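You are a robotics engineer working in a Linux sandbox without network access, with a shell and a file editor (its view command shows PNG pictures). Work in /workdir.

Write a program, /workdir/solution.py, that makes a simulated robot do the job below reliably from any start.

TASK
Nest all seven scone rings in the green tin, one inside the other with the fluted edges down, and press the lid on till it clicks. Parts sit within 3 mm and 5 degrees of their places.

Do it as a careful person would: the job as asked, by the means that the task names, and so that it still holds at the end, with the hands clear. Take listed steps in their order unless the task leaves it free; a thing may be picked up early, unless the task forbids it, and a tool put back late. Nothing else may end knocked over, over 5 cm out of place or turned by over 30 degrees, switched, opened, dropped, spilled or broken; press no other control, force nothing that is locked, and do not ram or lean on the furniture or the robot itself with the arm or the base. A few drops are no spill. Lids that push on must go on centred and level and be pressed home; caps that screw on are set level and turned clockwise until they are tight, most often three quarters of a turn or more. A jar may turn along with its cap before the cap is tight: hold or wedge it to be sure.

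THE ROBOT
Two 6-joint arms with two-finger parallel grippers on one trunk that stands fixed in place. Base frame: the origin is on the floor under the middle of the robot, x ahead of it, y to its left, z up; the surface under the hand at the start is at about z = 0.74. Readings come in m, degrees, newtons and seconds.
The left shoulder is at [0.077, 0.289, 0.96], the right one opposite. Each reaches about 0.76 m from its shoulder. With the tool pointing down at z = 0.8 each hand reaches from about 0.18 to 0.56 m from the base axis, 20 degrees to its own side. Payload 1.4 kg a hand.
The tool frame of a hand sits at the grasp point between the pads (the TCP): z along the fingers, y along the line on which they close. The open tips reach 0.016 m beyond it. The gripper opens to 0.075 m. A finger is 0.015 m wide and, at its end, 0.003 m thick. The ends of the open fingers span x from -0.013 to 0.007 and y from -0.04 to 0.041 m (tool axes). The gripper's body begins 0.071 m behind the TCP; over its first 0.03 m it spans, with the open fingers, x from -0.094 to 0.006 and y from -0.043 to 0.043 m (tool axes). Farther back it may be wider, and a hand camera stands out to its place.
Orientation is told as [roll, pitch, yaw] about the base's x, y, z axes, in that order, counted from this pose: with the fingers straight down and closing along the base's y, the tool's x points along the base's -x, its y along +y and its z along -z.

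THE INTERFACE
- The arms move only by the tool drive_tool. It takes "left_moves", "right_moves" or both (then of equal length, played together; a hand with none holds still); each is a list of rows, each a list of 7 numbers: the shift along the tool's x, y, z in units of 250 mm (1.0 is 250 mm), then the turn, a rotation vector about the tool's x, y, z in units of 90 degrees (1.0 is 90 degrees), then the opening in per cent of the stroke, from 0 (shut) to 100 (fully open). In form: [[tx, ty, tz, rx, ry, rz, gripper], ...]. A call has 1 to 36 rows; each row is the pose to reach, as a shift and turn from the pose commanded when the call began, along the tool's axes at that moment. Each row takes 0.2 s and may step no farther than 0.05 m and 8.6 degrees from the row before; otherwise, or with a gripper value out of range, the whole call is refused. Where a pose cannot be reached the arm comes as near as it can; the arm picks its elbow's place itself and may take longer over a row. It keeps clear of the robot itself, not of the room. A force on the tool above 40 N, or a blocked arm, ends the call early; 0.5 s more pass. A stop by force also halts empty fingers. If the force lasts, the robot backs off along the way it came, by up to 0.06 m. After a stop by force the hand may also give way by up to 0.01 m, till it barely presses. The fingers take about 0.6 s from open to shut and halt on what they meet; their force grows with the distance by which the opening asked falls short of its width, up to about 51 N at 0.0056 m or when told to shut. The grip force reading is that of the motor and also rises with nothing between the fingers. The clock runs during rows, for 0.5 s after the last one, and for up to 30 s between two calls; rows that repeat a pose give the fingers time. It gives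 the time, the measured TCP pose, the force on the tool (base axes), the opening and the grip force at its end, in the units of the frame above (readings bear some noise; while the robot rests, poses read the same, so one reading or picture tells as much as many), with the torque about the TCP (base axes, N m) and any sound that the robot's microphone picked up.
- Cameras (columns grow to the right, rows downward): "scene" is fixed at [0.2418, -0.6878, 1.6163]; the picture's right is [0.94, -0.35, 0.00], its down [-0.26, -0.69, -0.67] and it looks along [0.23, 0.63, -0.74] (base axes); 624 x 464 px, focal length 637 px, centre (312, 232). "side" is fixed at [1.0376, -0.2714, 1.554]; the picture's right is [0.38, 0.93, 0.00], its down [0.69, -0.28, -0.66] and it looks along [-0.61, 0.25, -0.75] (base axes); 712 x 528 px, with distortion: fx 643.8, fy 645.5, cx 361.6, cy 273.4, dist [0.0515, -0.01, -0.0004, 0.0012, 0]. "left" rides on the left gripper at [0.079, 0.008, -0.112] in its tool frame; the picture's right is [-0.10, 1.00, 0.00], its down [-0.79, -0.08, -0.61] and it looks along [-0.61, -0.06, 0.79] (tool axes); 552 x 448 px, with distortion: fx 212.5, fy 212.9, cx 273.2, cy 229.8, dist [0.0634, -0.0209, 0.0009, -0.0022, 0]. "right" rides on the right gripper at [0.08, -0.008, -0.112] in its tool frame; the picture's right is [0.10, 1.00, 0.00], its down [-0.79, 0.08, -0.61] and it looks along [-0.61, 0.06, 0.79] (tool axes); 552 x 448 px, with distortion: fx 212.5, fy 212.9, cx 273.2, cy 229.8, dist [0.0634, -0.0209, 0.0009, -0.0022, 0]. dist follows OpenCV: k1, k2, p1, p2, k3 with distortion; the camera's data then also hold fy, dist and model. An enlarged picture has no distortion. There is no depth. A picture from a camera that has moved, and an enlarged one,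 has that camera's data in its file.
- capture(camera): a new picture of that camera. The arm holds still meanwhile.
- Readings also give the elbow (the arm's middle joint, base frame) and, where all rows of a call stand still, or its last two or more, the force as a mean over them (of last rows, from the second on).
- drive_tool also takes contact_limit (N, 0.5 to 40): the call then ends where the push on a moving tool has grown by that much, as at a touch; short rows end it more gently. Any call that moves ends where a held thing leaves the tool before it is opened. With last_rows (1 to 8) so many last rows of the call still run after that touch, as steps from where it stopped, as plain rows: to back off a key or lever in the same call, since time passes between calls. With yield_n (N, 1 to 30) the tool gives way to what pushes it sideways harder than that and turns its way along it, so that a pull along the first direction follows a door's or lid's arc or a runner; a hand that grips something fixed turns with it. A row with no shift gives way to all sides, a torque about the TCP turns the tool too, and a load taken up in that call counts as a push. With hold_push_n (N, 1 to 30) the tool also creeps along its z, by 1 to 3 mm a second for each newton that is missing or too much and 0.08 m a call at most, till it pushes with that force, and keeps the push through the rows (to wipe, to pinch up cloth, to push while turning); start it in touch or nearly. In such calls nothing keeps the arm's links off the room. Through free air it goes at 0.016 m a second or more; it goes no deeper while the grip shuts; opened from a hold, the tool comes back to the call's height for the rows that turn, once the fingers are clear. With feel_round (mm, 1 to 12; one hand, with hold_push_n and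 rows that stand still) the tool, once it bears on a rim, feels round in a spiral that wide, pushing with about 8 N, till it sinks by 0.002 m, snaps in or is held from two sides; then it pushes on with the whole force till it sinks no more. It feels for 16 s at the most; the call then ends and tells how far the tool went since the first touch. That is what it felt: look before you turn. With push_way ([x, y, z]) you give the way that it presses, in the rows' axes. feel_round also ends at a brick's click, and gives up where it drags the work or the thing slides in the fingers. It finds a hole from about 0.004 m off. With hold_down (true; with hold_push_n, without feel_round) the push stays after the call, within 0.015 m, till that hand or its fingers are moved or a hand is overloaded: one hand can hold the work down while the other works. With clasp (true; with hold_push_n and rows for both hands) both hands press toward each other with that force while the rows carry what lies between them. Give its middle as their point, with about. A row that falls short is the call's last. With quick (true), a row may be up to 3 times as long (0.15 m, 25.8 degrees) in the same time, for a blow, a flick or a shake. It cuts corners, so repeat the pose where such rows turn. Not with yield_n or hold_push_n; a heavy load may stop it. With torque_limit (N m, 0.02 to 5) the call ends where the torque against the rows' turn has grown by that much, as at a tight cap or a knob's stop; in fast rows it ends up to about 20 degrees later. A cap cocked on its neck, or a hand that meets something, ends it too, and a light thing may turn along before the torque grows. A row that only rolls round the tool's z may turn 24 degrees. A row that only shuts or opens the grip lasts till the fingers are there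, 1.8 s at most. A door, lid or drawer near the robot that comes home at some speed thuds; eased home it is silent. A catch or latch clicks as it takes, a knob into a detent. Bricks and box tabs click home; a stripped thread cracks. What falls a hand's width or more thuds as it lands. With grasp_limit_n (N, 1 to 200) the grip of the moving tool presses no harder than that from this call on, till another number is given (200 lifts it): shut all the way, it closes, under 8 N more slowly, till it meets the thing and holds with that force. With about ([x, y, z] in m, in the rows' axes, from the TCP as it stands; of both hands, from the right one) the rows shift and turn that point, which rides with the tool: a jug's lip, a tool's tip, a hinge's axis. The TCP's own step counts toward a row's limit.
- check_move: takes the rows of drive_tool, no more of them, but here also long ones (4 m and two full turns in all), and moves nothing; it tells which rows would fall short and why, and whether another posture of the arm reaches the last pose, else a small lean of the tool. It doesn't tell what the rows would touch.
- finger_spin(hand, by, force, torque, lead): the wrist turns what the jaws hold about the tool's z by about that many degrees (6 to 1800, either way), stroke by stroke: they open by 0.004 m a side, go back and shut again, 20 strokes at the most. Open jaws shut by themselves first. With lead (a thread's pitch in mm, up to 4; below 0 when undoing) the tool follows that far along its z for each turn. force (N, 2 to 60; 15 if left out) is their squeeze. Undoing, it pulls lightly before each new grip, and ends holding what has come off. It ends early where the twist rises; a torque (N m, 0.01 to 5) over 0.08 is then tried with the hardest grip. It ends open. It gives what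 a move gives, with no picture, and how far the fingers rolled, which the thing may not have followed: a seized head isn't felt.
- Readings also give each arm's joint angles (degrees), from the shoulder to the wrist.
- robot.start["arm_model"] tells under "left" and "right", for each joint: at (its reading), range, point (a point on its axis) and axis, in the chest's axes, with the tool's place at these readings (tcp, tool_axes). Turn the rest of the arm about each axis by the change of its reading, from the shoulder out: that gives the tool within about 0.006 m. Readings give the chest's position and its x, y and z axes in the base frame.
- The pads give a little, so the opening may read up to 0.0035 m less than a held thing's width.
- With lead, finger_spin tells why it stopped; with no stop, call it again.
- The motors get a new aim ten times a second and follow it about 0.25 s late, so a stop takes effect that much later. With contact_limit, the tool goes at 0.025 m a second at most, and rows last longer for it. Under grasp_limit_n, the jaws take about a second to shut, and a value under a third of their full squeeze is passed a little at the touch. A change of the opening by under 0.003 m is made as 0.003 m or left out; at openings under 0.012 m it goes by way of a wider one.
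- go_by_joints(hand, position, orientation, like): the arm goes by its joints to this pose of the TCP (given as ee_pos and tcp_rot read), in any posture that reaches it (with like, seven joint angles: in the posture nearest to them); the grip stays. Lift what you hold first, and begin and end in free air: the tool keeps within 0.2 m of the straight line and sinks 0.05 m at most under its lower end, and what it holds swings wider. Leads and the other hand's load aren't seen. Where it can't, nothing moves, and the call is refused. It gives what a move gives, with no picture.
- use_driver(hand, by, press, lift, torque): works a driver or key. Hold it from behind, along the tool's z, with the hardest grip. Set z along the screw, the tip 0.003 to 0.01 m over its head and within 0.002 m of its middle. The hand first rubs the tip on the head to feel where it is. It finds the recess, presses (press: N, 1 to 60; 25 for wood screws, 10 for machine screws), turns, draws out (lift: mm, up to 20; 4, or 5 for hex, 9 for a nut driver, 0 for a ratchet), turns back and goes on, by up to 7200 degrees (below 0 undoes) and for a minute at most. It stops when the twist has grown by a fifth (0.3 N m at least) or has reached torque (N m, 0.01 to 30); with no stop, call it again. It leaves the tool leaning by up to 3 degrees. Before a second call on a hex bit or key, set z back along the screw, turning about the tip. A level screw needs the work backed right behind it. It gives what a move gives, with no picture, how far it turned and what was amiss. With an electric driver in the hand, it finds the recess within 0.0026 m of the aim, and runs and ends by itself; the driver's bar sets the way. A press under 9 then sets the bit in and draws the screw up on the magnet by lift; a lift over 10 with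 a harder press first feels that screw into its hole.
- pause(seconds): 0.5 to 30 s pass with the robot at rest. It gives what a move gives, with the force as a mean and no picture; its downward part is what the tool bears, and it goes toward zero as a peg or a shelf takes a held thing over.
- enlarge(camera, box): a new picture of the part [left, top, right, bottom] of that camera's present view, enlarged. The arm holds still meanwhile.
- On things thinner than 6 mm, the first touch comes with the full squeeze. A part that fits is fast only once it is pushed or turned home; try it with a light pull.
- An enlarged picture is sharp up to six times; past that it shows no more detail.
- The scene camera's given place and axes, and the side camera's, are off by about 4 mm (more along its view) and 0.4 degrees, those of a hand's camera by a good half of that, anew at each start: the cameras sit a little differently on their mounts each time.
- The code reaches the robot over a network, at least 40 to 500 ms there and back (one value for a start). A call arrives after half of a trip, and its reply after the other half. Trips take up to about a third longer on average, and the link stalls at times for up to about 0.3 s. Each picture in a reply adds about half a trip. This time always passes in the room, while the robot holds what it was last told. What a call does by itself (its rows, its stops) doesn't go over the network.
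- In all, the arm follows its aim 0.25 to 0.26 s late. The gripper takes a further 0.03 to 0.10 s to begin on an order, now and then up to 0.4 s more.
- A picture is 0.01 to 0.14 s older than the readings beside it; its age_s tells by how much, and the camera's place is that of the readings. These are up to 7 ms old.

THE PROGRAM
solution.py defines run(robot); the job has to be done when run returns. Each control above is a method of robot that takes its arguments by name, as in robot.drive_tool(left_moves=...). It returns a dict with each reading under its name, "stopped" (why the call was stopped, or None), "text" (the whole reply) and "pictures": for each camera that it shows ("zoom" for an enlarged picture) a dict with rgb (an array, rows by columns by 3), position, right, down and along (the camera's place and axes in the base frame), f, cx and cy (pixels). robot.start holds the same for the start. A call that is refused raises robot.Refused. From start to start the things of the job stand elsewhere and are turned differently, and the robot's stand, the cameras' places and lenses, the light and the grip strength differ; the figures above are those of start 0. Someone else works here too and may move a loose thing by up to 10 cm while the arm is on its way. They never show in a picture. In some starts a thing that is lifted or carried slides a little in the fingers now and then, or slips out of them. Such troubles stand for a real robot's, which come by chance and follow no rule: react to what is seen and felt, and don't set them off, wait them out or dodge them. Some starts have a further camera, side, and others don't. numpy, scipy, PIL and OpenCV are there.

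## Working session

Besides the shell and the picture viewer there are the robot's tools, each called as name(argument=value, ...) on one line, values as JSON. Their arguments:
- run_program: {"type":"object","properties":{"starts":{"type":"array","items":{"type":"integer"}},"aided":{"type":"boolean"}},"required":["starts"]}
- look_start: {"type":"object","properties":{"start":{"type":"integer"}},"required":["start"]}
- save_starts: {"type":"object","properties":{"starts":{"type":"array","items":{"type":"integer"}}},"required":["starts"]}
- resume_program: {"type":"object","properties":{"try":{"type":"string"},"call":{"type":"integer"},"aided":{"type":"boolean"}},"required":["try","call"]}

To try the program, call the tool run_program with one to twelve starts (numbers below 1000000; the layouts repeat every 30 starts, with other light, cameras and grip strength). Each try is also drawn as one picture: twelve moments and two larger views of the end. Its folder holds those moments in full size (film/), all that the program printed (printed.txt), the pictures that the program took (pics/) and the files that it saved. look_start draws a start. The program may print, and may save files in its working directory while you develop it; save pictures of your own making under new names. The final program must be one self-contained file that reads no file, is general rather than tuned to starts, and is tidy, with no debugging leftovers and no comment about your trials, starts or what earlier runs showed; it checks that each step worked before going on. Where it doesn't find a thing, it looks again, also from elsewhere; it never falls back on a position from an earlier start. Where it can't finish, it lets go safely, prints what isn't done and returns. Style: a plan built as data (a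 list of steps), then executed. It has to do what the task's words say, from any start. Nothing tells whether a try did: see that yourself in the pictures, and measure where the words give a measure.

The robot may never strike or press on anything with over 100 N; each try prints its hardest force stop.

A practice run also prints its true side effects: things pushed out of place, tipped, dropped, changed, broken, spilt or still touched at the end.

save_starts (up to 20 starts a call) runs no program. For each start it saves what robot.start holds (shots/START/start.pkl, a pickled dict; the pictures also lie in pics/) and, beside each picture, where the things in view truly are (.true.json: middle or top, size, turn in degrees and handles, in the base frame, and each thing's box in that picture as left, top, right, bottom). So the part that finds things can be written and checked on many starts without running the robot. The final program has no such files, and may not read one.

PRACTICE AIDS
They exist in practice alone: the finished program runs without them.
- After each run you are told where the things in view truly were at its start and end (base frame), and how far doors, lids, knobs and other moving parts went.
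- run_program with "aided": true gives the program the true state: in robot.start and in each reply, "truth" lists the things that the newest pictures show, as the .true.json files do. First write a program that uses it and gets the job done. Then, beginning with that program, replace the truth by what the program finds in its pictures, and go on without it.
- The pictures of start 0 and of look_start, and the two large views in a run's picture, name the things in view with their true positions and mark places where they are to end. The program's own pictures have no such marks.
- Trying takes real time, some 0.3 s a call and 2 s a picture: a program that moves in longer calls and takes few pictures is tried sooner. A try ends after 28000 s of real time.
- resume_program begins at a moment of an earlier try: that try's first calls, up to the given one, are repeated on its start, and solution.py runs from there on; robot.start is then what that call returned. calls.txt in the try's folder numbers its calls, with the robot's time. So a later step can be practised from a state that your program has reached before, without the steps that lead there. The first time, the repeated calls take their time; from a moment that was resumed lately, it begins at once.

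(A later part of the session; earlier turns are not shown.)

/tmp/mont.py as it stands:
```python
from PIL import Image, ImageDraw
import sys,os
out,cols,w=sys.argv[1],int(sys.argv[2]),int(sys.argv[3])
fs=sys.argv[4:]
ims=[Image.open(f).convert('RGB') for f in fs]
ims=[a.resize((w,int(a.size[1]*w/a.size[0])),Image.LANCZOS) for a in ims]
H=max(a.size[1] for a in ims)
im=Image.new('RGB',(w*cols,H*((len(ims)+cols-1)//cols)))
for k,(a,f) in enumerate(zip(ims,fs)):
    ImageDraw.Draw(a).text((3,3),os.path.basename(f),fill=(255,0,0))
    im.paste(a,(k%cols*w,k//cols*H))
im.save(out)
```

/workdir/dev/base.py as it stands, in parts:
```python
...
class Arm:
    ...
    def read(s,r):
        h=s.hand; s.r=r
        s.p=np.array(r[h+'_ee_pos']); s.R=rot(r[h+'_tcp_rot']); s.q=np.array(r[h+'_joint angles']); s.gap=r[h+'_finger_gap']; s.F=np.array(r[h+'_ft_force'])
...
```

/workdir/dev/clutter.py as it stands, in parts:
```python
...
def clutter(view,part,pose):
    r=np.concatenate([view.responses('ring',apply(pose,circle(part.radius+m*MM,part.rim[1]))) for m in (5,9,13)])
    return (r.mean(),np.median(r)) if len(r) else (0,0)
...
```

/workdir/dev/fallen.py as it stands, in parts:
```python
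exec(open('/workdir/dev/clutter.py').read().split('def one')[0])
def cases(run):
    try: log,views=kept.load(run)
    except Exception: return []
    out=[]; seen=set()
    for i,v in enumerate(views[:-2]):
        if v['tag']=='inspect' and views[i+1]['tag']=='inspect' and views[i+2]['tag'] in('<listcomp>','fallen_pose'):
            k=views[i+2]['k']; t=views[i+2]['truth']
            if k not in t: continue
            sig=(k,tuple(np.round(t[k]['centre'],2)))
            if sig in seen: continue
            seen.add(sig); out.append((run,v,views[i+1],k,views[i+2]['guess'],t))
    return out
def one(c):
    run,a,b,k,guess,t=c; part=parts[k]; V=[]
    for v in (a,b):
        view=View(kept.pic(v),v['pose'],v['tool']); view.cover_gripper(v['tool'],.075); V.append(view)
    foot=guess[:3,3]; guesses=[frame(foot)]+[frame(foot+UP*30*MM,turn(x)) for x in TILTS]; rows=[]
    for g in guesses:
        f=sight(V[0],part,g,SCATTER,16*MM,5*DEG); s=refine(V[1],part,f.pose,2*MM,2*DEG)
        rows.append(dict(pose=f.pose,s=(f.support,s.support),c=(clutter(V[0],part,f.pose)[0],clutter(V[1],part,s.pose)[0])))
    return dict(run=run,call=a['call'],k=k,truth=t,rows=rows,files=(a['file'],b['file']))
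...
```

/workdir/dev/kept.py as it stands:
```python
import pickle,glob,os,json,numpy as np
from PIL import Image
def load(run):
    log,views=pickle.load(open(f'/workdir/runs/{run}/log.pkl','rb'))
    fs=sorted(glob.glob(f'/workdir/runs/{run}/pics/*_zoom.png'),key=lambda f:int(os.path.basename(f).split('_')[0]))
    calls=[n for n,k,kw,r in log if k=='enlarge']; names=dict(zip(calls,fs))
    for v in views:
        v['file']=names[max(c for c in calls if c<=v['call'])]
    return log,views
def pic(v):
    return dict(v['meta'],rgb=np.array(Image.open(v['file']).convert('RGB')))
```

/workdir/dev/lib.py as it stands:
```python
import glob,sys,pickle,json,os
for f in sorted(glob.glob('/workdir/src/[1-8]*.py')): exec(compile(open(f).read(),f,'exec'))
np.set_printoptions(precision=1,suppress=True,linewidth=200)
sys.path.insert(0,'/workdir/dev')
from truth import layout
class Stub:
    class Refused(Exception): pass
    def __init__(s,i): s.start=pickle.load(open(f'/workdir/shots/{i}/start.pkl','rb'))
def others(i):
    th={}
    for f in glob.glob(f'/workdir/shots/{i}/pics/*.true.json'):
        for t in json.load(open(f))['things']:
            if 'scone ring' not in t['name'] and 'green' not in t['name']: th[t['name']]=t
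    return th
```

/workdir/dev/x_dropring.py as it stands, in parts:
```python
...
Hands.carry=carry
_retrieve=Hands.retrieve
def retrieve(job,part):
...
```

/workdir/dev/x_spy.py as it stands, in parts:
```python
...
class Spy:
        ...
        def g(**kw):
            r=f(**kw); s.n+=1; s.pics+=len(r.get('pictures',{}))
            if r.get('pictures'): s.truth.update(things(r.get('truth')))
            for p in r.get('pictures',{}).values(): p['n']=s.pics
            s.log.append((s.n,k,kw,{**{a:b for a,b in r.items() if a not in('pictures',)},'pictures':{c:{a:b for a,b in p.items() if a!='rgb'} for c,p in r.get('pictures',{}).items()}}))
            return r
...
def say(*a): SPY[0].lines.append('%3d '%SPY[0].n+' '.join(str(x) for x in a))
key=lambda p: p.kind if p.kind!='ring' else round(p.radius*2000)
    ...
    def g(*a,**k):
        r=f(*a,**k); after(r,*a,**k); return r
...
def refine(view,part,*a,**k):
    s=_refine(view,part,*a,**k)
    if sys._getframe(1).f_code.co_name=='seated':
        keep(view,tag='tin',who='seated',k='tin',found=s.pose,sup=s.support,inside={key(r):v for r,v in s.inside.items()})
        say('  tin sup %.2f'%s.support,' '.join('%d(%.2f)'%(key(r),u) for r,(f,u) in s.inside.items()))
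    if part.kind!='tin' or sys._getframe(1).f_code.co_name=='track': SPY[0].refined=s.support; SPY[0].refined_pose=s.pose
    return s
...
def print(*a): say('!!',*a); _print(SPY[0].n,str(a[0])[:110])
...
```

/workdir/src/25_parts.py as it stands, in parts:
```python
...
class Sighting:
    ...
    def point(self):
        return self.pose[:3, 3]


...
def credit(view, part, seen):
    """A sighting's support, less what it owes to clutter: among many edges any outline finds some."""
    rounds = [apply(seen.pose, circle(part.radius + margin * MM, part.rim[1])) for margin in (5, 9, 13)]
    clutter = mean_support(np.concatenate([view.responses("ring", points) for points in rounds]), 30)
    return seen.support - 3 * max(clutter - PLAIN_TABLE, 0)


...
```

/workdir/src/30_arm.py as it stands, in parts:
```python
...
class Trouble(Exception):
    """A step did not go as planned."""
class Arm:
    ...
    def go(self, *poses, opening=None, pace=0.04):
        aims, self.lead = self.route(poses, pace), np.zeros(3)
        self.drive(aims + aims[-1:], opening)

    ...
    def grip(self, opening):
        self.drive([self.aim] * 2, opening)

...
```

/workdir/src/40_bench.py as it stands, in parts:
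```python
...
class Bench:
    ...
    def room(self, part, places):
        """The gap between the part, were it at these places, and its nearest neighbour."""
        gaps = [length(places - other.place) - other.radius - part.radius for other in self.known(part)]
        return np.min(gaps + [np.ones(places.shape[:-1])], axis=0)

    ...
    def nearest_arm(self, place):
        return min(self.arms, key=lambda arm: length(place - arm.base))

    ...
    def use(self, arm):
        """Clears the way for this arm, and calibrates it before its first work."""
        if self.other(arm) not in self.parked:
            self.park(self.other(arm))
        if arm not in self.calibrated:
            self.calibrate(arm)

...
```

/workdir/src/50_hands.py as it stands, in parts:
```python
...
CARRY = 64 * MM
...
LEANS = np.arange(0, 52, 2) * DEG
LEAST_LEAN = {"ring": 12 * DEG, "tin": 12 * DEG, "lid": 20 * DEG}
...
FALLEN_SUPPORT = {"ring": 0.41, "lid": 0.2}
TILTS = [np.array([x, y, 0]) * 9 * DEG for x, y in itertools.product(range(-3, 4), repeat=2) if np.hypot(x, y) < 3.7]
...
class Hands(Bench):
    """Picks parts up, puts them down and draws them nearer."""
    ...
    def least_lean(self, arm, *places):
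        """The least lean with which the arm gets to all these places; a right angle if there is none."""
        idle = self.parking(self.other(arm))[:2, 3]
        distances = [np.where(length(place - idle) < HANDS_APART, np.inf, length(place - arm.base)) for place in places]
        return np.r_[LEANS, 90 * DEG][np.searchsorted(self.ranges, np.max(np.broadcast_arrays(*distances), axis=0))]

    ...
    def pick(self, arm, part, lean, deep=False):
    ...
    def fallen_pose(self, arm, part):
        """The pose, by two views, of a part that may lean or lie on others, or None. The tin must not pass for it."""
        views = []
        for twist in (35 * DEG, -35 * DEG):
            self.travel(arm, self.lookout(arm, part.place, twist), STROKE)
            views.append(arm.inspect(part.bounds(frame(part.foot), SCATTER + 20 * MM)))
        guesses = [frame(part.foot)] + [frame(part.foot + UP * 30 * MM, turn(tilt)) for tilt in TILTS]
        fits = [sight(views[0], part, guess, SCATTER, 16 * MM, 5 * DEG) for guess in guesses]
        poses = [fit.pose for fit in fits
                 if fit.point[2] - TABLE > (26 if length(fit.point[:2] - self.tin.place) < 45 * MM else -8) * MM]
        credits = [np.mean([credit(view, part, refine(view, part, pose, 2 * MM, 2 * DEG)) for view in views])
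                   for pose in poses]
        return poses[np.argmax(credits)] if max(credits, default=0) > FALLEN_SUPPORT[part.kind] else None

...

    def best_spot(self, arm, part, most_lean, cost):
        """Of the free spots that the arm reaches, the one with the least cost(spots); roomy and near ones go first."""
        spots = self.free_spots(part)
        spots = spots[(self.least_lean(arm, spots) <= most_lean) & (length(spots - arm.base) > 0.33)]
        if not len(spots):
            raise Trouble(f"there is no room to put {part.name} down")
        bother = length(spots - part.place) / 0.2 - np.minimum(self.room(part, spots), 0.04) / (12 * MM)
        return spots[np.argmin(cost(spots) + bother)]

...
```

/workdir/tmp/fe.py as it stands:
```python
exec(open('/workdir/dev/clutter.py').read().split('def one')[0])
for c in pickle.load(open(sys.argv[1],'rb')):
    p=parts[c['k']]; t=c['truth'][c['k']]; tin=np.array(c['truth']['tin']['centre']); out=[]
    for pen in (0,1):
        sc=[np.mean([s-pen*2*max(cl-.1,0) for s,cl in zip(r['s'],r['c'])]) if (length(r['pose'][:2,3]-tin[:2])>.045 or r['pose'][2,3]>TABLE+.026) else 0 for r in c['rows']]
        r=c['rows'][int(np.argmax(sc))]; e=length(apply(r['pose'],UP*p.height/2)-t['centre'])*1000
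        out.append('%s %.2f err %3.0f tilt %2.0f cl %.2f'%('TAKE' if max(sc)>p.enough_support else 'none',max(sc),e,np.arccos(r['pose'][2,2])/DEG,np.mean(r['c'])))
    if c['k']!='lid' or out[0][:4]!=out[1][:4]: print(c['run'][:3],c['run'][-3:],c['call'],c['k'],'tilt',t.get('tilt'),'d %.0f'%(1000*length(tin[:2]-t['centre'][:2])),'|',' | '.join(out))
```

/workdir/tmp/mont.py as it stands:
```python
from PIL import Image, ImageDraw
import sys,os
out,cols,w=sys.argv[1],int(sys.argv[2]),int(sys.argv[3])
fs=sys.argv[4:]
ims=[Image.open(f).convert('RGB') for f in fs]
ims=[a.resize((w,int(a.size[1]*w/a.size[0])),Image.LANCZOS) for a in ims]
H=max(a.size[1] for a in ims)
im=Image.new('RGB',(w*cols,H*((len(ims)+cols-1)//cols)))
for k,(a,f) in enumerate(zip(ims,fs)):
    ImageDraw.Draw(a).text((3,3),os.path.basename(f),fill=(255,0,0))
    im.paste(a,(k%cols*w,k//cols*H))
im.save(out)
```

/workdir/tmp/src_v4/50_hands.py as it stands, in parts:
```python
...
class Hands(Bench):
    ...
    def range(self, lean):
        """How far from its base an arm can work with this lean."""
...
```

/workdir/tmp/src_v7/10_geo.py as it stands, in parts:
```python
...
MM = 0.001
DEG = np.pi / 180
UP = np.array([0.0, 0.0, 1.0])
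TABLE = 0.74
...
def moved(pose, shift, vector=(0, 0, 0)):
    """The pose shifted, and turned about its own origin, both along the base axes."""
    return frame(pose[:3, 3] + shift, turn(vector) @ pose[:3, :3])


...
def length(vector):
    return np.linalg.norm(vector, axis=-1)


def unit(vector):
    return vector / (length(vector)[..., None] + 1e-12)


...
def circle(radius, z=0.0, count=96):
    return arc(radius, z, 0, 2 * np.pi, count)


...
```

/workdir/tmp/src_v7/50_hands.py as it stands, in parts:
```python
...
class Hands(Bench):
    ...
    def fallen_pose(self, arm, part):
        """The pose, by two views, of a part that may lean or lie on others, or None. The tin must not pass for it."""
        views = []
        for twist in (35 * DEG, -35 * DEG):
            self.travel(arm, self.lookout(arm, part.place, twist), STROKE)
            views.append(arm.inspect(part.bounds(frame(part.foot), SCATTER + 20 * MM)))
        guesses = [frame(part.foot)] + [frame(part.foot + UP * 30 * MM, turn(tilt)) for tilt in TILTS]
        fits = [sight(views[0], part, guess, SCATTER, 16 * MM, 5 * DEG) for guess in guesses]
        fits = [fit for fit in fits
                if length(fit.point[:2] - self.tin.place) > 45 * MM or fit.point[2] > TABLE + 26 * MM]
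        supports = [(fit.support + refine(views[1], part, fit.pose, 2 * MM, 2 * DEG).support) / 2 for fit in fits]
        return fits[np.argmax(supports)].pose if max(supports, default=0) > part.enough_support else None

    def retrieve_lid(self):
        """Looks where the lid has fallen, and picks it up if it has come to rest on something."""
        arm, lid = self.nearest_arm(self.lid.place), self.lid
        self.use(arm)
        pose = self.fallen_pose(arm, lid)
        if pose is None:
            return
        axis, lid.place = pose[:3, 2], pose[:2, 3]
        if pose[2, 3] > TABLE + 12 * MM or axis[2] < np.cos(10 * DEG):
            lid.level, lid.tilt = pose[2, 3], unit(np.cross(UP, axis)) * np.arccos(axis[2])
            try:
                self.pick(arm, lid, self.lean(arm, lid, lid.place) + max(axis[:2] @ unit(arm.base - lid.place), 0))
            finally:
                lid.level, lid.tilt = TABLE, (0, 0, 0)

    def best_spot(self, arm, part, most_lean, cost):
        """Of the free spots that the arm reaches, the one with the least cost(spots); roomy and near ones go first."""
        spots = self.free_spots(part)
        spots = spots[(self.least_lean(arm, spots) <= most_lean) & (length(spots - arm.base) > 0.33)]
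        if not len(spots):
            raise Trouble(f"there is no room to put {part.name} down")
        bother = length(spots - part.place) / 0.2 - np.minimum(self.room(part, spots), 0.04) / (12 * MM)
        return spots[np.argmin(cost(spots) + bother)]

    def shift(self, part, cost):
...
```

```bash
cd /workdir; python3 - <<'EOF'
s=open('src/50_hands.py').read(); a=s.index('        poses = [fit.pose for fit in fits\n'); b=s.index('    def best_spot')
s=s[:a]+'''        fits = [fit for fit in fits
                if fit.point[2] - TABLE > (26 if length(fit.point[:2] - self.tin.place) < 45 * MM else -8) * MM]
        checks = [refine(views[1], part, fit.pose, 2 * MM, 2 * DEG) for fit in fits]
        credits = [(credit(views[0], part, fit) + credit(views[1], part, check)) / 2
                   for fit, check in zip(fits, checks)]
        return fits[np.argmax(credits)].pose if max(credits, default=0) > FALLEN_SUPPORT[part.kind] else None

    def retrieve(self, part):
        """Looks where a part has fallen, and picks it up if it rests on another one or stands round it."""
        def lean(arm):
            away = np.arcsin(axis[:2] @ unit(part.place - arm.base))
            return np.clip(self.least_lean(arm, part.place) + away, LEAST_LEAN[part.kind], LEANS[-1])

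        self.use(self.nearest_arm(part.place))
        pose = self.fallen_pose(self.nearest_arm(part.place), part)
        if pose is None:
            return
        axis, part.place = pose[:3, 2], pose[:2, 3]
        if pose[2, 3] > TABLE + 12 * MM or axis[2] < np.cos(10 * DEG):
            part.level, part.tilt = pose[2, 3], unit(np.cross(UP, axis)) * np.arccos(axis[2])
        elif self.room(part, part.place) > -20 * MM:
            return
        arm = min(self.arms, key=lambda arm: lean(arm) + length(part.place - arm.base))
        try:
            self.pick(arm, part, lean(arm), deep=True)
        finally:
            part.level, part.tilt = TABLE, (0, 0, 0)

'''+s[b:]
open('src/50_hands.py','w').write(s)
s=open('dev/x_dropring.py').read(); b=s.index('_retrieve=Hands.retrieve')
open('dev/x_droptin.py','w').write('''# dev: lets a ring and the lid fall near the tin
RNG=np.random.default_rng(); DROPS={k:0 for k in (90,80,70,60,50,40,30)}; DROPS['lid']=2; DROPS[int(RNG.choice([90,80,70,60]))]=1
_carry=Hands.carry
def carry(job,g,place,height=CARRY):
    k=key(g.part)
    if sys._getframe(1).f_code.co_name not in('nest','shut') or not DROPS[k]: return _carry(job,g,place,height)
    DROPS[k]-=1; way=unit(g.pose[:2,3]-place); d=RNG.uniform(0.02,0.05+g.part.radius)
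    _carry(job,g,place+way*d,height); g.arm.grip(g.arm.gap+12*MM)
    g.arm.go(moved(g.arm.pose,np.r_[-way*0.04,0.012])); g.arm.grip(0); g.arm.reply['stopped']='held thing left'
    say('DROP',k,'at %.0f'%(d*1000)); raise Trouble('dropped')
Hands.carry=carry
'''+s[b:])
EOF
./mk.sh dev/x_spy.py dev/x_droptin.py
```

```text
(no output)
```

run_program(starts=[183,185,187,189,191,194,195,197], aided=true)

```text
start 183: the program ran to its end; ended at 846 s after 752 calls; force stops 0; side effects: none; picture: runs/044_start183/film.png
truly, at the start (base frame, m): green ring tin middle [0.463, -0.109, 0.76], turned -158.0 degrees; fluted scone ring middle [0.344, -0.244, 0.756], turned 14.0 degrees; fluted scone ring middle [0.383, 0.044, 0.756], turned -3.0 degrees; fluted scone ring middle [0.244, -0.193, 0.756], turned -87.0 degrees; fluted scone ring middle [0.3, 0.042, 0.756], turned 40.0 degrees; fluted scone ring middle [0.596, -0.168, 0.756], turned 139.0 degrees; fluted scone ring middle [0.575, 0.15, 0.756], turned -73.0 degrees; fluted scone ring middle [0.527, -0.302, 0.756], turned -89.0 degrees; green tin lid middle [0.577, 0.311, 0.757], turned -161.0 degrees; black pivot nut middle [0.421, -0.682, 0.797], turned -90.0 degrees; spare oven door middle [0.497, -0.573, 0.78], turned -90.0 degrees; brass keeper nut middle [0.389, -0.732, 0.8], turned -90.0 degrees; latch keeper middle [0.421, -0.732, 0.784], turned -90.0 degrees; brass keeper nut middle [0.453, -0.732, 0.8], turned -90.0 degrees; new latch middle [0.421, -0.738, 0.799], turned -90.0 degrees
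truly, at the end (base frame, m): green ring tin middle [0.463, -0.109, 0.76], turned -158.0 degrees; fluted scone ring middle [0.344, -0.244, 0.756], turned 14.0 degrees; fluted scone ring middle [0.383, 0.044, 0.756], turned -3.0 degrees; fluted scone ring middle [0.244, -0.193, 0.756], turned -87.0 degrees; fluted scone ring middle [0.3, 0.042, 0.756], turned 40.0 degrees; fluted scone ring middle [0.527, -0.14, 0.776], turned 149.0 degrees; fluted scone ring middle [0.463, -0.11, 0.76], turned -130.0 degrees; fluted scone ring middle [0.465, -0.109, 0.76], turned -62.0 degrees; green tin lid middle [0.577, 0.311, 0.757], turned -161.0 degrees; spare oven door middle [0.497, -0.573, 0.78], turned -90.0 degrees
205 Could not nest the 70 mm ring: dropped.
316 Could not nest the 70 mm ring: the 70 mm ring is nowhere to be seen.
424 Could not nest the 70 mm ring: the 70 mm ring is nowhere to be seen.
532 Could not nest the 70 mm ring: the 70 mm ring is nowhere to be seen.
638 Could not nest the 70 mm ring: the 70 mm ring is nowhere to be seen.
746 Could not nest the 70 mm ring: the 70 mm ring is nowhere to be seen.
752 Not done: nest the 70 mm ring; centre the 70 mm ring; nest the 60 mm ring; centre the 60 mm ring; nest the 50

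start 185: the program ran to its end; ended at 1083 s after 824 calls; force stops 0; side effects: none; picture: runs/044_start185/film.png
truly, at the start (base frame, m): green ring tin middle [0.461, -0.045, 0.76], turned -4.0 degrees; fluted scone ring middle [0.334, -0.206, 0.756], turned -8.0 degrees; fluted scone ring middle [0.467, 0.059, 0.756], turned -141.0 degrees; fluted scone ring middle [0.52, -0.345, 0.756], turned -19.0 degrees; fluted scone ring middle [0.295, -0.086, 0.756], turned -49.0 degrees; fluted scone ring middle [0.603, -0.01, 0.756], turned 36.0 degrees; fluted scone ring middle [0.407, 0.245, 0.756], turned 158.0 degrees; fluted scone ring middle [0.512, -0.24, 0.756], turned 14.0 degrees; green tin lid middle [0.593, 0.292, 0.757], turned -175.0 degrees; spare oven door middle [0.497, -0.623, 0.78], turned -90.0 degrees; black pivot nut middle [0.421, -0.732, 0.797], turned -90.0 degrees; brass keeper nut middle [0.389, -0.782, 0.8], turned -90.0 degrees; latch keeper middle [0.421, -0.782, 0.784], turned -90.0 degrees; brass keeper nut middle [0.453, -0.782, 0.8], turned -90.0 degrees; new latch middle [0.421, -0.787, 0.799], turned -90.0 degrees
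truly, at the end (base frame, m): green ring tin middle [0.361, 0.025, 0.76], turned 11.0 degrees; fluted scone ring middle [0.334, -0.206, 0.756], turned -8.0 degrees; fluted scone ring middle [0.467, 0.059, 0.756], turned -141.0 degrees; fluted scone ring middle [0.52, -0.345, 0.756], turned -19.0 degrees; fluted scone ring middle [0.295, -0.086, 0.756], turned -49.0 degrees; fluted scone ring middle [0.417, -0.01, 0.777], turned 55.0 degrees; fluted scone ring middle [0.361, 0.024, 0.76], turned 120.0 degrees; fluted scone ring middle [0.361, 0.025, 0.76], turned 55.0 degrees; green tin lid middle [0.593, 0.292, 0.757], turned -175.0 degrees; spare oven door middle [0.497, -0.623, 0.78], turned -90.0 degrees; black pivot nut middle [0.421, -0.732, 0.797], turned -90.0 degrees; brass keeper nut middle [0.389, -0.782, 0.8], turned -90.0 degrees
238 Could not nest the 70 mm ring: dropped.
263 Could not back off: the right arm stopped short (out of reach).
377 Could not nest the 70 mm ring: the 70 mm ring is nowhere to be seen.
490 Could not nest the 70 mm ring: the 70 mm ring is nowhere to be seen.
597 Could not nest the 70 mm ring: the 70 mm ring is nowhere to be seen.
708 Could not nest the 70 mm ring: the 70 mm ring is nowhere to be seen.
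819 Could not nest the 70 mm ring: the 70 mm ring is nowhere to be seen.
824 Not done: nest the 70 mm ring; centre the 70 mm ring; nest the 60 mm ring; centre the 60 mm ring; nest the 50

start 187: the program ran to its end; ended at 1023 s after 801 calls; force stops 0; side effects: none; picture: runs/044_start187/film.png
truly, at the start (base frame, m): green ring tin middle [0.527, -0.07, 0.76], turned -89.0 degrees; fluted scone ring middle [0.475, 0.132, 0.756], turned -145.0 degrees; fluted scone ring middle [0.485, 0.233, 0.756], turned -128.0 degrees; fluted scone ring middle [0.546, -0.192, 0.756], turned 162.0 degrees; fluted scone ring middle [0.266, 0.005, 0.756], turned 171.0 degrees; fluted scone ring middle [0.386, 0.02, 0.756], turned -49.0 degrees; fluted scone ring middle [0.638, -0.061, 0.756], turned -93.0 degrees; fluted scone ring middle [0.321, -0.211, 0.756], turned 128.0 degrees; green tin lid middle [0.351, 0.244, 0.757], turned 92.0 degrees
truly, at the end (base frame, m): green ring tin middle [0.336, -0.074, 0.76], turned -74.0 degrees; fluted scone ring middle [0.475, 0.132, 0.756], turned -145.0 degrees; fluted scone ring middle [0.485, 0.233, 0.756], turned -128.0 degrees; fluted scone ring middle [0.546, -0.192, 0.756], turned 162.0 degrees; fluted scone ring middle [0.266, 0.005, 0.756], turned 171.0 degrees; fluted scone ring middle [0.367, -0.01, 0.776], turned -44.0 degrees; fluted scone ring middle [0.335, -0.074, 0.76], turned -78.0 degrees; fluted scone ring middle [0.335, -0.074, 0.76], turned -178.0 degrees; green tin lid middle [0.351, 0.244, 0.757], turned 92.0 degrees; spare oven door middle [0.497, -0.623, 0.78], turned -90.0 degrees; black pivot nut middle [0.421, -0.732, 0.797], turned -90.0 degrees; brass keeper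 nut middle [0.389, -0.782, 0.8], turned -90.0 degrees
102 Could not nest the 90 mm ring: the 90 mm ring is no longer where it was.
151 Could not nest the 90 mm ring: the 90 mm ring has slipped.
338 Could not nest the 70 mm ring: dropped.
433 Could not nest the 70 mm ring: the 70 mm ring is nowhere to be seen.
522 Could not nest the 70 mm ring: the 70 mm ring is nowhere to be seen.
611 Could not nest the 70 mm ring: the 70 mm ring is nowhere to be seen.
704 Could not nest the 70 mm ring: the 70 mm ring is nowhere to be seen.
795 Could not nest the 70 mm ring: the 70 mm ring is nowhere to be seen.
801 Not done: nest the 70 mm ring; centre the 70 mm ring; nest the 60 mm ring; centre the 60 mm ring; nest the 50

start 189: the program ran to its end; ended at 866 s after 690 calls; force stops 0; side effects: none; picture: runs/044_start189/film.png
truly, at the start (base frame, m): green ring tin middle [0.503, 0.075, 0.76], turned 0.0 degrees; fluted scone ring middle [0.5, -0.013, 0.756], turned 80.0 degrees; fluted scone ring middle [0.351, -0.119, 0.756], turned -34.0 degrees; fluted scone ring middle [0.368, -0.224, 0.756], turned 32.0 degrees; fluted scone ring middle [0.579, -0.029, 0.756], turned -167.0 degrees; fluted scone ring middle [0.245, -0.066, 0.756], turned -115.0 degrees; fluted scone ring middle [0.339, 0.227, 0.756], turned -97.0 degrees; fluted scone ring middle [0.599, -0.208, 0.756], turned 29.0 degrees; green tin lid middle [0.629, 0.339, 0.757], turned -70.0 degrees; black pivot nut middle [0.421, -0.632, 0.797], turned -90.0 degrees; spare oven door middle [0.497, -0.523, 0.78], turned -90.0 degrees; brass keeper nut middle [0.389, -0.682, 0.8], turned -90.0 degrees; latch keeper middle [0.421, -0.682, 0.784], turned -90.0 degrees; brass keeper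 nut middle [0.453, -0.682, 0.8], turned -90.0 degrees; new latch middle [0.421, -0.687, 0.799], turned -90.0 degrees
truly, at the end (base frame, m): green ring tin middle [0.385, 0.009, 0.76], turned -16.0 degrees; fluted scone ring middle [0.5, -0.013, 0.756], turned 80.0 degrees; fluted scone ring middle [0.351, -0.119, 0.756], turned -34.0 degrees; fluted scone ring middle [0.368, -0.224, 0.756], turned 32.0 degrees; fluted scone ring middle [0.579, -0.029, 0.756], turned -167.0 degrees; fluted scone ring middle [0.245, -0.066, 0.756], turned -115.0 degrees; fluted scone ring middle [0.339, 0.227, 0.756], turned -97.0 degrees; fluted scone ring middle [0.407, -0.033, 0.783], turned 50.0 degrees; green tin lid middle [0.629, 0.339, 0.757], turned -70.0 degrees; black pivot nut middle [0.421, -0.632, 0.797], turned -90.0 degrees; spare oven door middle [0.497, -0.523, 0.78], turned -90.0 degrees
114 Could not nest the 90 mm ring: dropped.
230 Could not nest the 90 mm ring: the 90 mm ring is nowhere to be seen.
343 Could not nest the 90 mm ring: the 90 mm ring is nowhere to be seen.
454 Could not nest the 90 mm ring: the 90 mm ring is nowhere to be seen.
569 Could not nest the 90 mm ring: the 90 mm ring is nowhere to be seen.
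684 Could not nest the 90 mm ring: the 90 mm ring is nowhere to be seen.
690 Not done: nest the 90 mm ring; centre the 90 mm ring; nest the 80 mm ring; centre the 80 mm ring; nest the 70

start 191: the program ran to its end; ended at 1110 s after 1107 calls; force stops 0; side effects: none; picture: runs/044_start191/film.png
truly, at the start (base frame, m): green ring tin middle [0.307, -0.12, 0.76], turned 18.0 degrees; fluted scone ring middle [0.39, 0.11, 0.756], turned 25.0 degrees; fluted scone ring middle [0.561, -0.055, 0.756], turned 149.0 degrees; fluted scone ring middle [0.481, -0.099, 0.756], turned 58.0 degrees; fluted scone ring middle [0.369, 0.19, 0.756], turned 24.0 degrees; fluted scone ring middle [0.466, -0.203, 0.756], turned 169.0 degrees; fluted scone ring middle [0.496, 0.082, 0.756], turned 19.0 degrees; fluted scone ring middle [0.547, -0.343, 0.756], turned 174.0 degrees; green tin lid middle [0.552, 0.255, 0.757], turned 98.0 degrees; spare oven door middle [0.497, -0.623, 0.78], turned -90.0 degrees; black pivot nut middle [0.421, -0.732, 0.797], turned -90.0 degrees; brass keeper nut middle [0.389, -0.782, 0.8], turned -90.0 degrees; latch keeper middle [0.421, -0.782, 0.784], turned -90.0 degrees; brass keeper nut middle [0.453, -0.782, 0.8], turned -90.0 degrees; new latch middle [0.421, -0.787, 0.799], turned -90.0 degrees
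truly, at the end (base frame, m): green ring tin middle [0.369, -0.041, 0.76], turned 22.0 degrees; fluted scone ring middle [0.366, -0.035, 0.76], turned 2.0 degrees; fluted scone ring middle [0.366, -0.037, 0.76], turned 162.0 degrees; fluted scone ring middle [0.367, -0.038, 0.76], turned 73.0 degrees; fluted scone ring middle [0.369, -0.04, 0.76], turned -5.0 degrees; fluted scone ring middle [0.368, -0.042, 0.76], turned -162.0 degrees; fluted scone ring middle [0.369, -0.042, 0.76], turned -2.0 degrees; fluted scone ring middle [0.369, -0.042, 0.76], turned -139.0 degrees; green tin lid middle [0.401, 0.031, 0.778], turned 78.0 degrees; spare oven door middle [0.497, -0.623, 0.78], turned -90.0 degrees; black pivot nut middle [0.421, -0.732, 0.797], turned -90.0 degrees; brass keeper nut middle [0.389, -0.782, 0.8], turned -90.0 degrees
112 Could not nest the 90 mm ring: dropped.
612 Could not press the lid on: dropped.
665 Could not press the lid on: dropped.
699 Could not back off: the right hand does not settle where it should.
742 Could not back off: the fingers missed the lid.
836 Could not press the lid on: the tin is nowhere to be seen.
926 Could not press the lid on: the tin is nowhere to be seen.
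1016 Could not press the lid on: the tin is nowhere to be seen.
1106 Could not press the lid on: the tin is nowhere to be seen.
1107 Not done: press the lid on.

start 194: the program ran to its end; ended at 1020 s after 882 calls; force stops 0; side effects: none; picture: runs/044_start194/film.png
truly, at the start (base frame, m): green ring tin middle [0.577, -0.123, 0.76], turned 19.0 degrees; fluted scone ring middle [0.431, -0.156, 0.756], turned 60.0 degrees; fluted scone ring middle [0.486, -0.002, 0.756], turned -67.0 degrees; fluted scone ring middle [0.317, -0.052, 0.756], turned -79.0 degrees; fluted scone ring middle [0.352, 0.033, 0.756], turned -24.0 degrees; fluted scone ring middle [0.527, -0.265, 0.756], turned -55.0 degrees; fluted scone ring middle [0.369, 0.234, 0.756], turned 155.0 degrees; fluted scone ring middle [0.324, -0.28, 0.756], turned -93.0 degrees; green tin lid middle [0.653, 0.226, 0.757], turned -90.0 degrees
truly, at the end (base frame, m): green ring tin middle [0.42, -0.063, 0.76], turned 33.0 degrees; fluted scone ring middle [0.421, -0.064, 0.76], turned 72.0 degrees; fluted scone ring middle [0.419, -0.063, 0.76], turned -69.0 degrees; fluted scone ring middle [0.42, -0.063, 0.76], turned -90.0 degrees; fluted scone ring middle [0.42, -0.063, 0.76], turned -41.0 degrees; fluted scone ring middle [0.42, -0.064, 0.76], turned -26.0 degrees; fluted scone ring middle [0.419, -0.065, 0.76], turned 120.0 degrees; fluted scone ring middle [0.421, -0.062, 0.76], turned -61.0 degrees; green tin lid middle [0.42, -0.063, 0.788], turned 180.0 degrees; spare oven door middle [0.497, -0.623, 0.78], turned -90.0 degrees; black pivot nut middle [0.421, -0.732, 0.797], turned -90.0 degrees; brass keeper nut middle [0.389, -0.782, 0.8],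 turned -90.0 degrees
187 Could not nest the 80 mm ring: dropped.
614 Could not press the lid on: dropped.
667 Could not press the lid on: dropped.
676 Could not back off: the lid is no longer where it was.
684 Could not back off: the lid is no longer where it was.
692 Could not back off: the lid is no longer where it was.
774 Could not press the lid on: the lid is nowhere to be seen.
784 Could not back off: the lid is no longer where it was.
793 Could not back off: the lid is no longer where it was.
882 All seven rings are nested in the tin and the lid has clicked on.

start 195: the program ran to its end; ended at 1077 s after 848 calls; force stops 0; side effects: none; picture: runs/044_start195/film.png
truly, at the start (base frame, m): green ring tin middle [0.495, -0.06, 0.76], turned -173.0 degrees; fluted scone ring middle [0.322, -0.025, 0.756], turned -63.0 degrees; fluted scone ring middle [0.517, 0.061, 0.756], turned 11.0 degrees; fluted scone ring middle [0.383, -0.303, 0.756], turned 15.0 degrees; fluted scone ring middle [0.429, 0.167, 0.756], turned -126.0 degrees; fluted scone ring middle [0.602, 0.064, 0.756], turned 160.0 degrees; fluted scone ring middle [0.324, 0.097, 0.756], turned 6.0 degrees; fluted scone ring middle [0.563, -0.195, 0.756], turned -14.0 degrees; green tin lid middle [0.6, 0.216, 0.757], turned -94.0 degrees
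truly, at the end (base frame, m): green ring tin middle [0.394, 0.012, 0.76], turned -158.0 degrees; fluted scone ring middle [0.395, 0.011, 0.76], turned -51.0 degrees; fluted scone ring middle [0.394, 0.01, 0.76], turned -1.0 degrees; fluted scone ring middle [0.394, 0.011, 0.76], turned 58.0 degrees; fluted scone ring middle [0.394, 0.011, 0.76], turned -146.0 degrees; fluted scone ring middle [0.395, 0.011, 0.76], turned 160.0 degrees; fluted scone ring middle [0.395, 0.011, 0.76], turned 1.0 degrees; fluted scone ring middle [0.394, 0.012, 0.76], turned 58.0 degrees; green tin lid middle [0.394, 0.012, 0.788], turned -102.0 degrees; black pivot nut middle [0.421, -0.682, 0.797], turned -90.0 degrees; spare oven door middle [0.497, -0.573, 0.78], turned -90.0 degrees; brass keeper nut middle [0.389, -0.732, 0.8], turned -90.0 degrees; latch keeper middle [0.421, -0.732, 0.784], turned -90.0 degrees; brass keeper nut middle [0.453, -0.732, 0.8], turned -90.0 degrees; new latch middle [0.421, -0.738, 0.799], turned -90.0 degrees
166 Could not nest the 90 mm ring: dropped.
183 Could not back off: the 90 mm ring is no longer where it was.
668 Could not press the lid on: dropped.
716 Could not press the lid on: the left arm stopped short (stopped in row 6 (left hand): the held thing left the 
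743 Could not press the lid on: the left arm stopped short (stopped in row 10 (left hand): the held thing left the
775 Could not press the lid on: dropped.
848 All seven rings are nested in the tin and the lid has clicked on.

start 197: the program ran to its end; ended at 867 s after 785 calls; force stops 0; side effects: none; picture: runs/044_start197/film.png
truly, at the start (base frame, m): green ring tin middle [0.597, -0.14, 0.76], turned 167.0 degrees; fluted scone ring middle [0.391, -0.008, 0.756], turned 103.0 degrees; fluted scone ring middle [0.414, 0.064, 0.756], turned -82.0 degrees; fluted scone ring middle [0.457, -0.185, 0.756], turned -170.0 degrees; fluted scone ring middle [0.398, 0.154, 0.756], turned -174.0 degrees; fluted scone ring middle [0.39, -0.092, 0.756], turned -124.0 degrees; fluted scone ring middle [0.583, 0.082, 0.756], turned 45.0 degrees; fluted scone ring middle [0.524, -0.345, 0.756], turned -163.0 degrees; green tin lid middle [0.583, 0.291, 0.757], turned 13.0 degrees
truly, at the end (base frame, m): green ring tin middle [0.497, -0.099, 0.76], turned 177.0 degrees; fluted scone ring middle [0.498, -0.099, 0.76], turned 86.0 degrees; fluted scone ring middle [0.495, -0.1, 0.76], turned -103.0 degrees; fluted scone ring middle [0.498, -0.099, 0.76], turned -162.0 degrees; fluted scone ring middle [0.497, -0.099, 0.76], turned -122.0 degrees; fluted scone ring middle [0.497, -0.099, 0.76], turned -137.0 degrees; fluted scone ring middle [0.497, -0.1, 0.76], turned 20.0 degrees; fluted scone ring middle [0.497, -0.099, 0.76], turned -131.0 degrees; green tin lid middle [0.497, -0.099, 0.788], turned 46.0 degrees; spare oven door middle [0.497, -0.623, 0.78], turned -90.0 degrees; brass keeper nut middle [0.389, -0.782, 0.8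], turned -90.0 degrees
348 Could not nest the 60 mm ring: dropped.
655 Could not press the lid on: dropped.
708 Could not press the lid on: dropped.
785 All seven rings are nested in the tin and the lid has clicked on.
```

```bash
cd /workdir; for d in runs/044*; do echo ${d: -3} $(grep -E "DROP|FALLEN|RETRIEVE" $d/trace.txt | cut -c1-100 | sed 's/true //; s/found //; s/cpu.*//; s/RETRIEVE [0-9a-z]*//; s/FALLEN//' | head -14 | tr '\n' ';' | tr -s ' '); done; OMP_NUM_THREADS=1 timeout 500 python3 dev/fallen.py tmp/fallen_b.pkl '044*' ; sed -i "s/if c\['k'\]!='lid' or .*: print(/if 1: print(/; s/pen\*2\*max(cl-.1,0)/pen*3*max(cl-.11,0)/; s/for pen in (0,1)/for pen in (1,)/" tmp/fe.py; python3 tmp/fe.py tmp/fallen_b.pkl
```

```text
183 205 DROP 70 at 79;211 70 tilt 45 z 20 none;211 left ;321 70 tilt 45 z 20 none;321 left ;429 70 tilt 45 z 20 none;429 left ;537 70 tilt 45 z 20 none;537 left ;643 70 tilt 45 z 20 none;643 left ;751 70 tilt 45 z 20 none;751 left ;
185 238 DROP 70 at 63;244 70 tilt 49 z 21 tilt [ 37.5 -21.9] z 29 err [-1.9 5.2 2.1];263 left ;270 70 tilt 49 z 21 none;270 left ;381 70 tilt 49 z 21 none;381 left ;494 70 tilt 49 z 21 none;494 left ;601 70 tilt 49 z 21 none;601 left ;712 70 tilt 49 z 21 none;712 left ;823 70 tilt 49 z 21 none;
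187 338 DROP 70 at 82;345 70 tilt 44 z 20 none;345 left ;438 70 tilt 44 z 20 none;438 left ;527 70 tilt 44 z 20 none;527 left ;616 70 tilt 44 z 20 none;616 left ;709 70 tilt 44 z 20 none;709 left ;800 70 tilt 44 z 20 none;800 left ;
189 114 DROP 90 at 26;120 90 tilt 46 z 27 none;120 left ;235 90 tilt 46 z 27 none;235 left ;348 90 tilt 46 z 27 none;348 left ;459 90 tilt 46 z 27 none;459 left ;574 90 tilt 46 z 27 none;574 left ;689 90 tilt 46 z 27 none;689 left ;
191 112 DROP 90 at 23;118 90 tilt 0 z 40 tilt [-0.3 -0.4] z 43 err [-5.5 5.9 2.5];132 picked ;612 DROP lid at 49;618 lid tilt 27 z 24 tilt [10.1 24.4] z 26 err [-0.9 6.9 0.4];632 picked ;665 DROP lid at 23;672 lid tilt 27 z 24 tilt [7.2 1. ] z 40 err [-38.1 -50.9 16.3];699 left ;704 lid tilt 27 z 23 tilt [4.2 1.8] z 35 err [-35.1 -54.5 12.1];742 picked ;749 lid tilt 25 z 22 none;749 left ;
194 187 DROP 80 at 58;193 80 tilt 42 z 23 tilt [-26.8 -27. ] z 29 err [-7.2 0.8 2.3];207 picked ;614 DROP lid at 26;620 lid tilt 27 z 24 tilt [-2.5 25.2] z 26 err [-6.2 3.3 0.9];634 picked ;667 DROP lid at 70;673 lid tilt 27 z 24 tilt [26. 0.3] z 24 err [-6.8 1.5 -1.8];676 left ;680 lid tilt 27 z 24 tilt [26. 0.4] z 24 err [-7.6 2.2 -1.5];684 left ;688 lid tilt 27 z 24 tilt [26. 0.4] z 24 err [-7.5 2.9 -1.6];692 left ;779 lid tilt 27 z 24 tilt [26. 0.4] z 23 err [-8.1 2.9 -2.4];
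195 166 DROP 90 at 76;172 90 tilt 36 z 23 tilt [ 20.8 -26.5] z 29 err [ 2. -1.8 2.6];183 left ;188 90 tilt 40 z 25 tilt [ 20.1 -30.9] z 29 err [2. 0. 0.7];212 picked ;668 DROP lid at 39;674 lid tilt 16 z 33 tilt [11. 11.4] z 32 err [ 6. -0.4 -0.9];688 picked ;724 lid tilt 0 z 1 tilt [ 0.6 -0.4] z 0 err [ 5. 0.1 -0.2];724 left ;751 lid tilt 0 z 1 tilt [ 0.5 -0.1] z -0 err [ 4.8 -0.5 -0.7];751 left ;775 DROP lid at 38;781 lid tilt 27 z 23 tilt [20. 16.3] z 23 err [ 8.7 -1.5 -0.9];
197 348 DROP 60 at 31;354 60 tilt 9 z 37 tilt [ 3.8 -8.6] z 42 err [ 0.5 -1.2 4.5];368 picked ;655 DROP lid at 34;661 lid tilt 27 z 24 tilt [-11.1 23.2] z 29 err [ 0.9 -0.7 3.7];675 picked ;708 DROP lid at 79;714 lid tilt 26 z 23 tilt [-15.2 20.9] z 26 err [ 1.5 -0.3 1.5];728 picked ;
19
044 183 209 70 tilt 45 d 71 | none 0.28 err  88 tilt 10 cl 0.13
044 185 242 70 tilt 49 d 66 | TAKE 0.49 err   6 tilt 49 cl 0.07
044 187 343 70 tilt 44 d 71 | none 0.26 err  68 tilt 30 cl 0.10
044 189 118 90 tilt 46 d 47 | none 0.26 err  45 tilt 16 cl 0.09
044 191 116 90 tilt 0 d 22 | TAKE 0.68 err   8 tilt  1 cl 0.07
044 191 616 lid tilt 27 d 68 | TAKE 0.36 err   7 tilt 27 cl 0.09
044 191 747 lid tilt 25 d 79 | none 0.20 err  83 tilt 26 cl 0.11
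044 194 191 80 tilt 42 d 64 | TAKE 0.59 err   8 tilt 42 cl 0.09
044 194 618 lid tilt 27 d 68 | TAKE 0.26 err   7 tilt 26 cl 0.09
044 194 671 lid tilt 27 d 68 | TAKE 0.41 err   7 tilt 27 cl 0.08
044 195 170 90 tilt 36 d 64 | TAKE 0.52 err   4 tilt 36 cl 0.06
044 195 186 90 tilt 40 d 56 | TAKE 0.50 err   2 tilt 40 cl 0.06
044 195 672 lid tilt 16 d 48 | TAKE 0.38 err   6 tilt 16 cl 0.13
044 195 722 lid tilt 0 d 190 | TAKE 0.46 err   5 tilt  1 cl 0.09
044 195 749 lid tilt 0 d 190 | TAKE 0.46 err   5 tilt  1 cl 0.09
044 195 779 lid tilt 27 d 68 | TAKE 0.44 err   9 tilt 27 cl 0.08
044 197 352 60 tilt 9 d 21 | TAKE 0.56 err   5 tilt  9 cl 0.10
044 197 659 lid tilt 27 d 67 | TAKE 0.26 err   4 tilt 27 cl 0.08
044 197 712 lid tilt 26 d 70 | TAKE 0.22 err   2 tilt 27 cl 0.08
```

```bash
cd /workdir; python3 - <<'EOF' > tmp/files.txt
import pickle
C=pickle.load(open('tmp/fallen_b.pkl','rb'))
print(*[f for c in C if (c['run'][-3:],c['call']) in [('183',209),('185',242),('187',343),('189',118),('191',616),('191',747)] for f in c['files']])
EOF
python3 tmp/mont.py tmp/m044.png 4 340 $(cat tmp/files.txt)
```

```text
(no output)
```

View /workdir/tmp/m044.png

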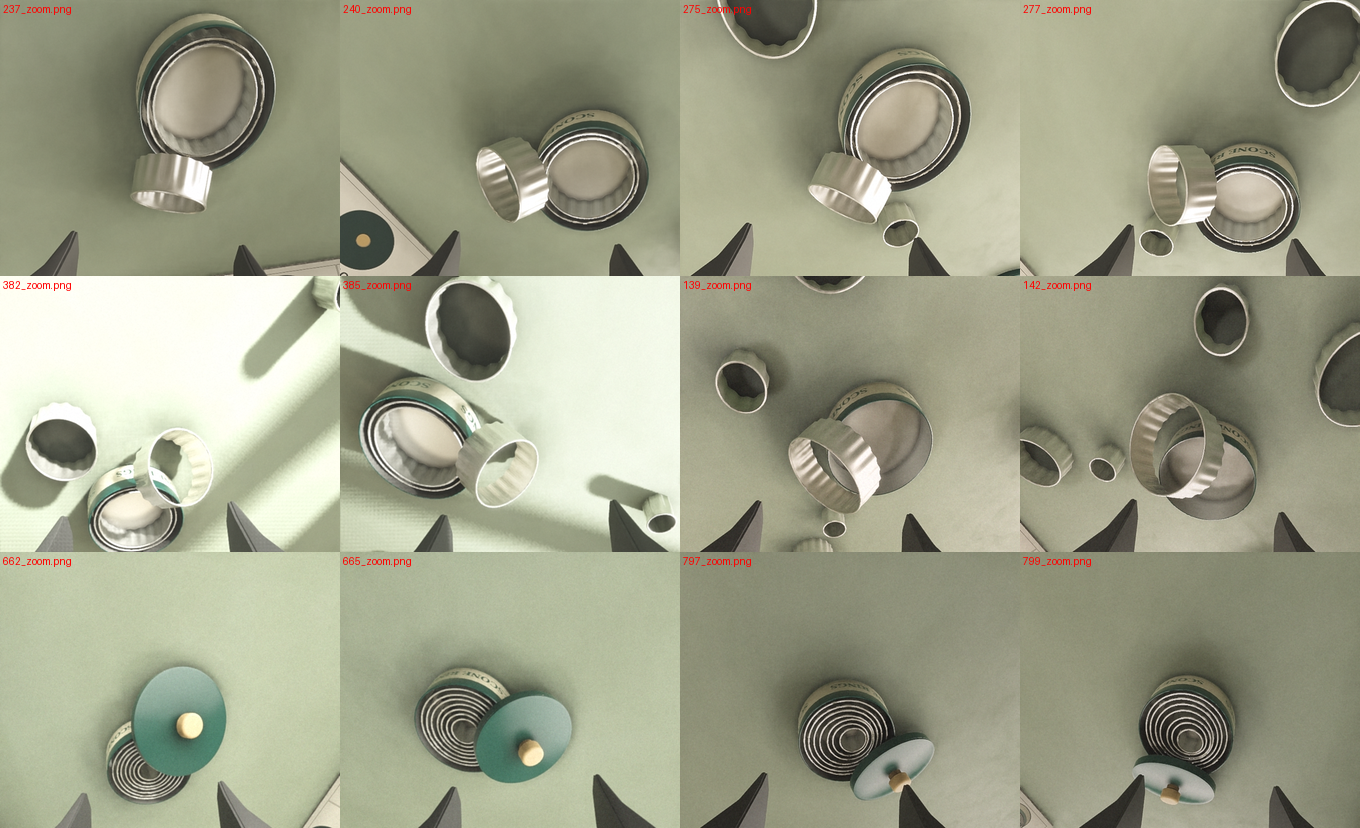

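```bash
cd /workdir; python3 - <<'EOF'
def sub(f,a,b):
    s=open(f).read(); assert s.count(a)==1,(f,a,s.count(a)); open(f,'w').write(s.replace(a,b))
sub('dev/clutter.py','circle(part.radius+m*MM,','circle(part.radius+m*MM*(-1 if part.kind=="lid" else 1),')
sub('dev/fallen.py','for x in TILTS]','for x in WIDE]')
sub('dev/fallen.py','def cases','WIDE=[np.array([x, y, 0]) * 9 * DEG for x, y in itertools.product(range(-5, 6), repeat=2) if np.hypot(x, y) < 5.5]\ndef cases')
sub('dev/fallen.py','rows.append(dict(','rows.append(dict(g=np.arccos(g[2,2])/DEG,')
EOF
(OMP_NUM_THREADS=1 python3 dev/fallen.py tmp/fallen_c.pkl '038*' '039*' '040*' '043*' '044*' > tmp/fallen_c.log 2>&1; python3 dev/clutter.py '033*' '036*' '039*' '040*' '043*' | grep -E "lid" >> tmp/fallen_c.log); cat tmp/fallen_c.log
```

```text
Still running in the background as job /tmp/bash_jobs.1000/a95ed491c5b2 (pid 15233).
```

```bash
cd /workdir; cat tmp/fallen_c.log; ls -la tmp/fallen_c.pkl; cat /tmp/bash_jobs.1000/a95ed491c5b2/rc
```

```text
104
lid 141 sup [0.23 0.29 0.47] mean [0.04 0.06 0.19] med [0.03 0.05 0.08]
039_start188 514 lid sup 0.34 bar 0.22 err 0.12 mean 0.36 med 0.34 558_zoom.png
039_start188 546 lid sup 0.47 bar 0.22 err 0.14 mean 0.35 med 0.25 591_zoom.png
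039_start194 568 lid sup 0.22 bar 0.22 err 0.04 mean 0.22 med 0.13 615_zoom.png
039_start194 730 lid sup 0.23 bar 0.22 err 0.03 mean 0.22 med 0.13 781_zoom.png
039_start194 649 lid sup 0.21 bar 0.22 err 0.03 mean 0.22 med 0.12 698_zoom.png
039_start194 811 lid sup 0.23 bar 0.22 err 0.03 mean 0.22 med 0.12 863_zoom.png
039_start194 894 lid sup 0.24 bar 0.22 err 0.04 mean 0.21 med 0.11 948_zoom.png
039_start191 576 lid sup 0.23 bar 0.22 err 0.05 mean 0.04 med 0.04 621_zoom.png
039_start191 752 lid sup 0.18 bar 0.22 err 0.35 mean 0.08 med 0.04 801_zoom.png
039_start191 750 lid sup 0.19 bar 0.22 err 0.38 mean 0.08 med 0.04 799_zoom.png
040_start187 596 lid sup 0.54 bar 0.22 err 0.03 mean 0.04 med 0.04 645_zoom.png
039_start191 768 lid sup 0.23 bar 0.22 err 0.04 mean 0.04 med 0.04 818_zoom.png
040_start196 958 lid sup 0.21 bar 0.22 err 0.39 mean 0.07 med 0.04 1013_zoom.png
039_start191 655 lid sup 0.19 bar 0.22 err 0.38 mean 0.08 med 0.04 702_zoom.png
039_start191 671 lid sup 0.23 bar 0.22 err 0.05 mean 0.04 med 0.03 719_zoom.png
040_start196 778 lid sup 0.21 bar 0.22 err 0.39 mean 0.07 med 0.03 830_zoom.png
040_start196 956 lid sup 0.21 bar 0.22 err 0.40 mean 0.07 med 0.03 1011_zoom.png
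040_start196 866 lid sup 0.21 bar 0.22 err 0.39 mean 0.07 med 0.03 919_zoom.png
040_start196 776 lid sup 0.21 bar 0.22 err 0.39 mean 0.07 med 0.03 828_zoom.png
039_start184 55 lid sup 0.23 bar 0.22 err 0.60 mean 0.07 med 0.03 067_zoom.png
040_start196 868 lid sup 0.20 bar 0.22 err 0.38 mean 0.07 med 0.03 921_zoom.png
039_start184 53 lid sup 0.31 bar 0.22 err 0.60 mean 0.06 med 0.03 064_zoom.png
040_start187 649 lid sup 0.53 bar 0.22 err 0.03 mean 0.03 med 0.02 700_zoom.png
-rw-r--r-- 1 agent agent 2774770 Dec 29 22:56 tmp/fallen_c.pkl
0
```

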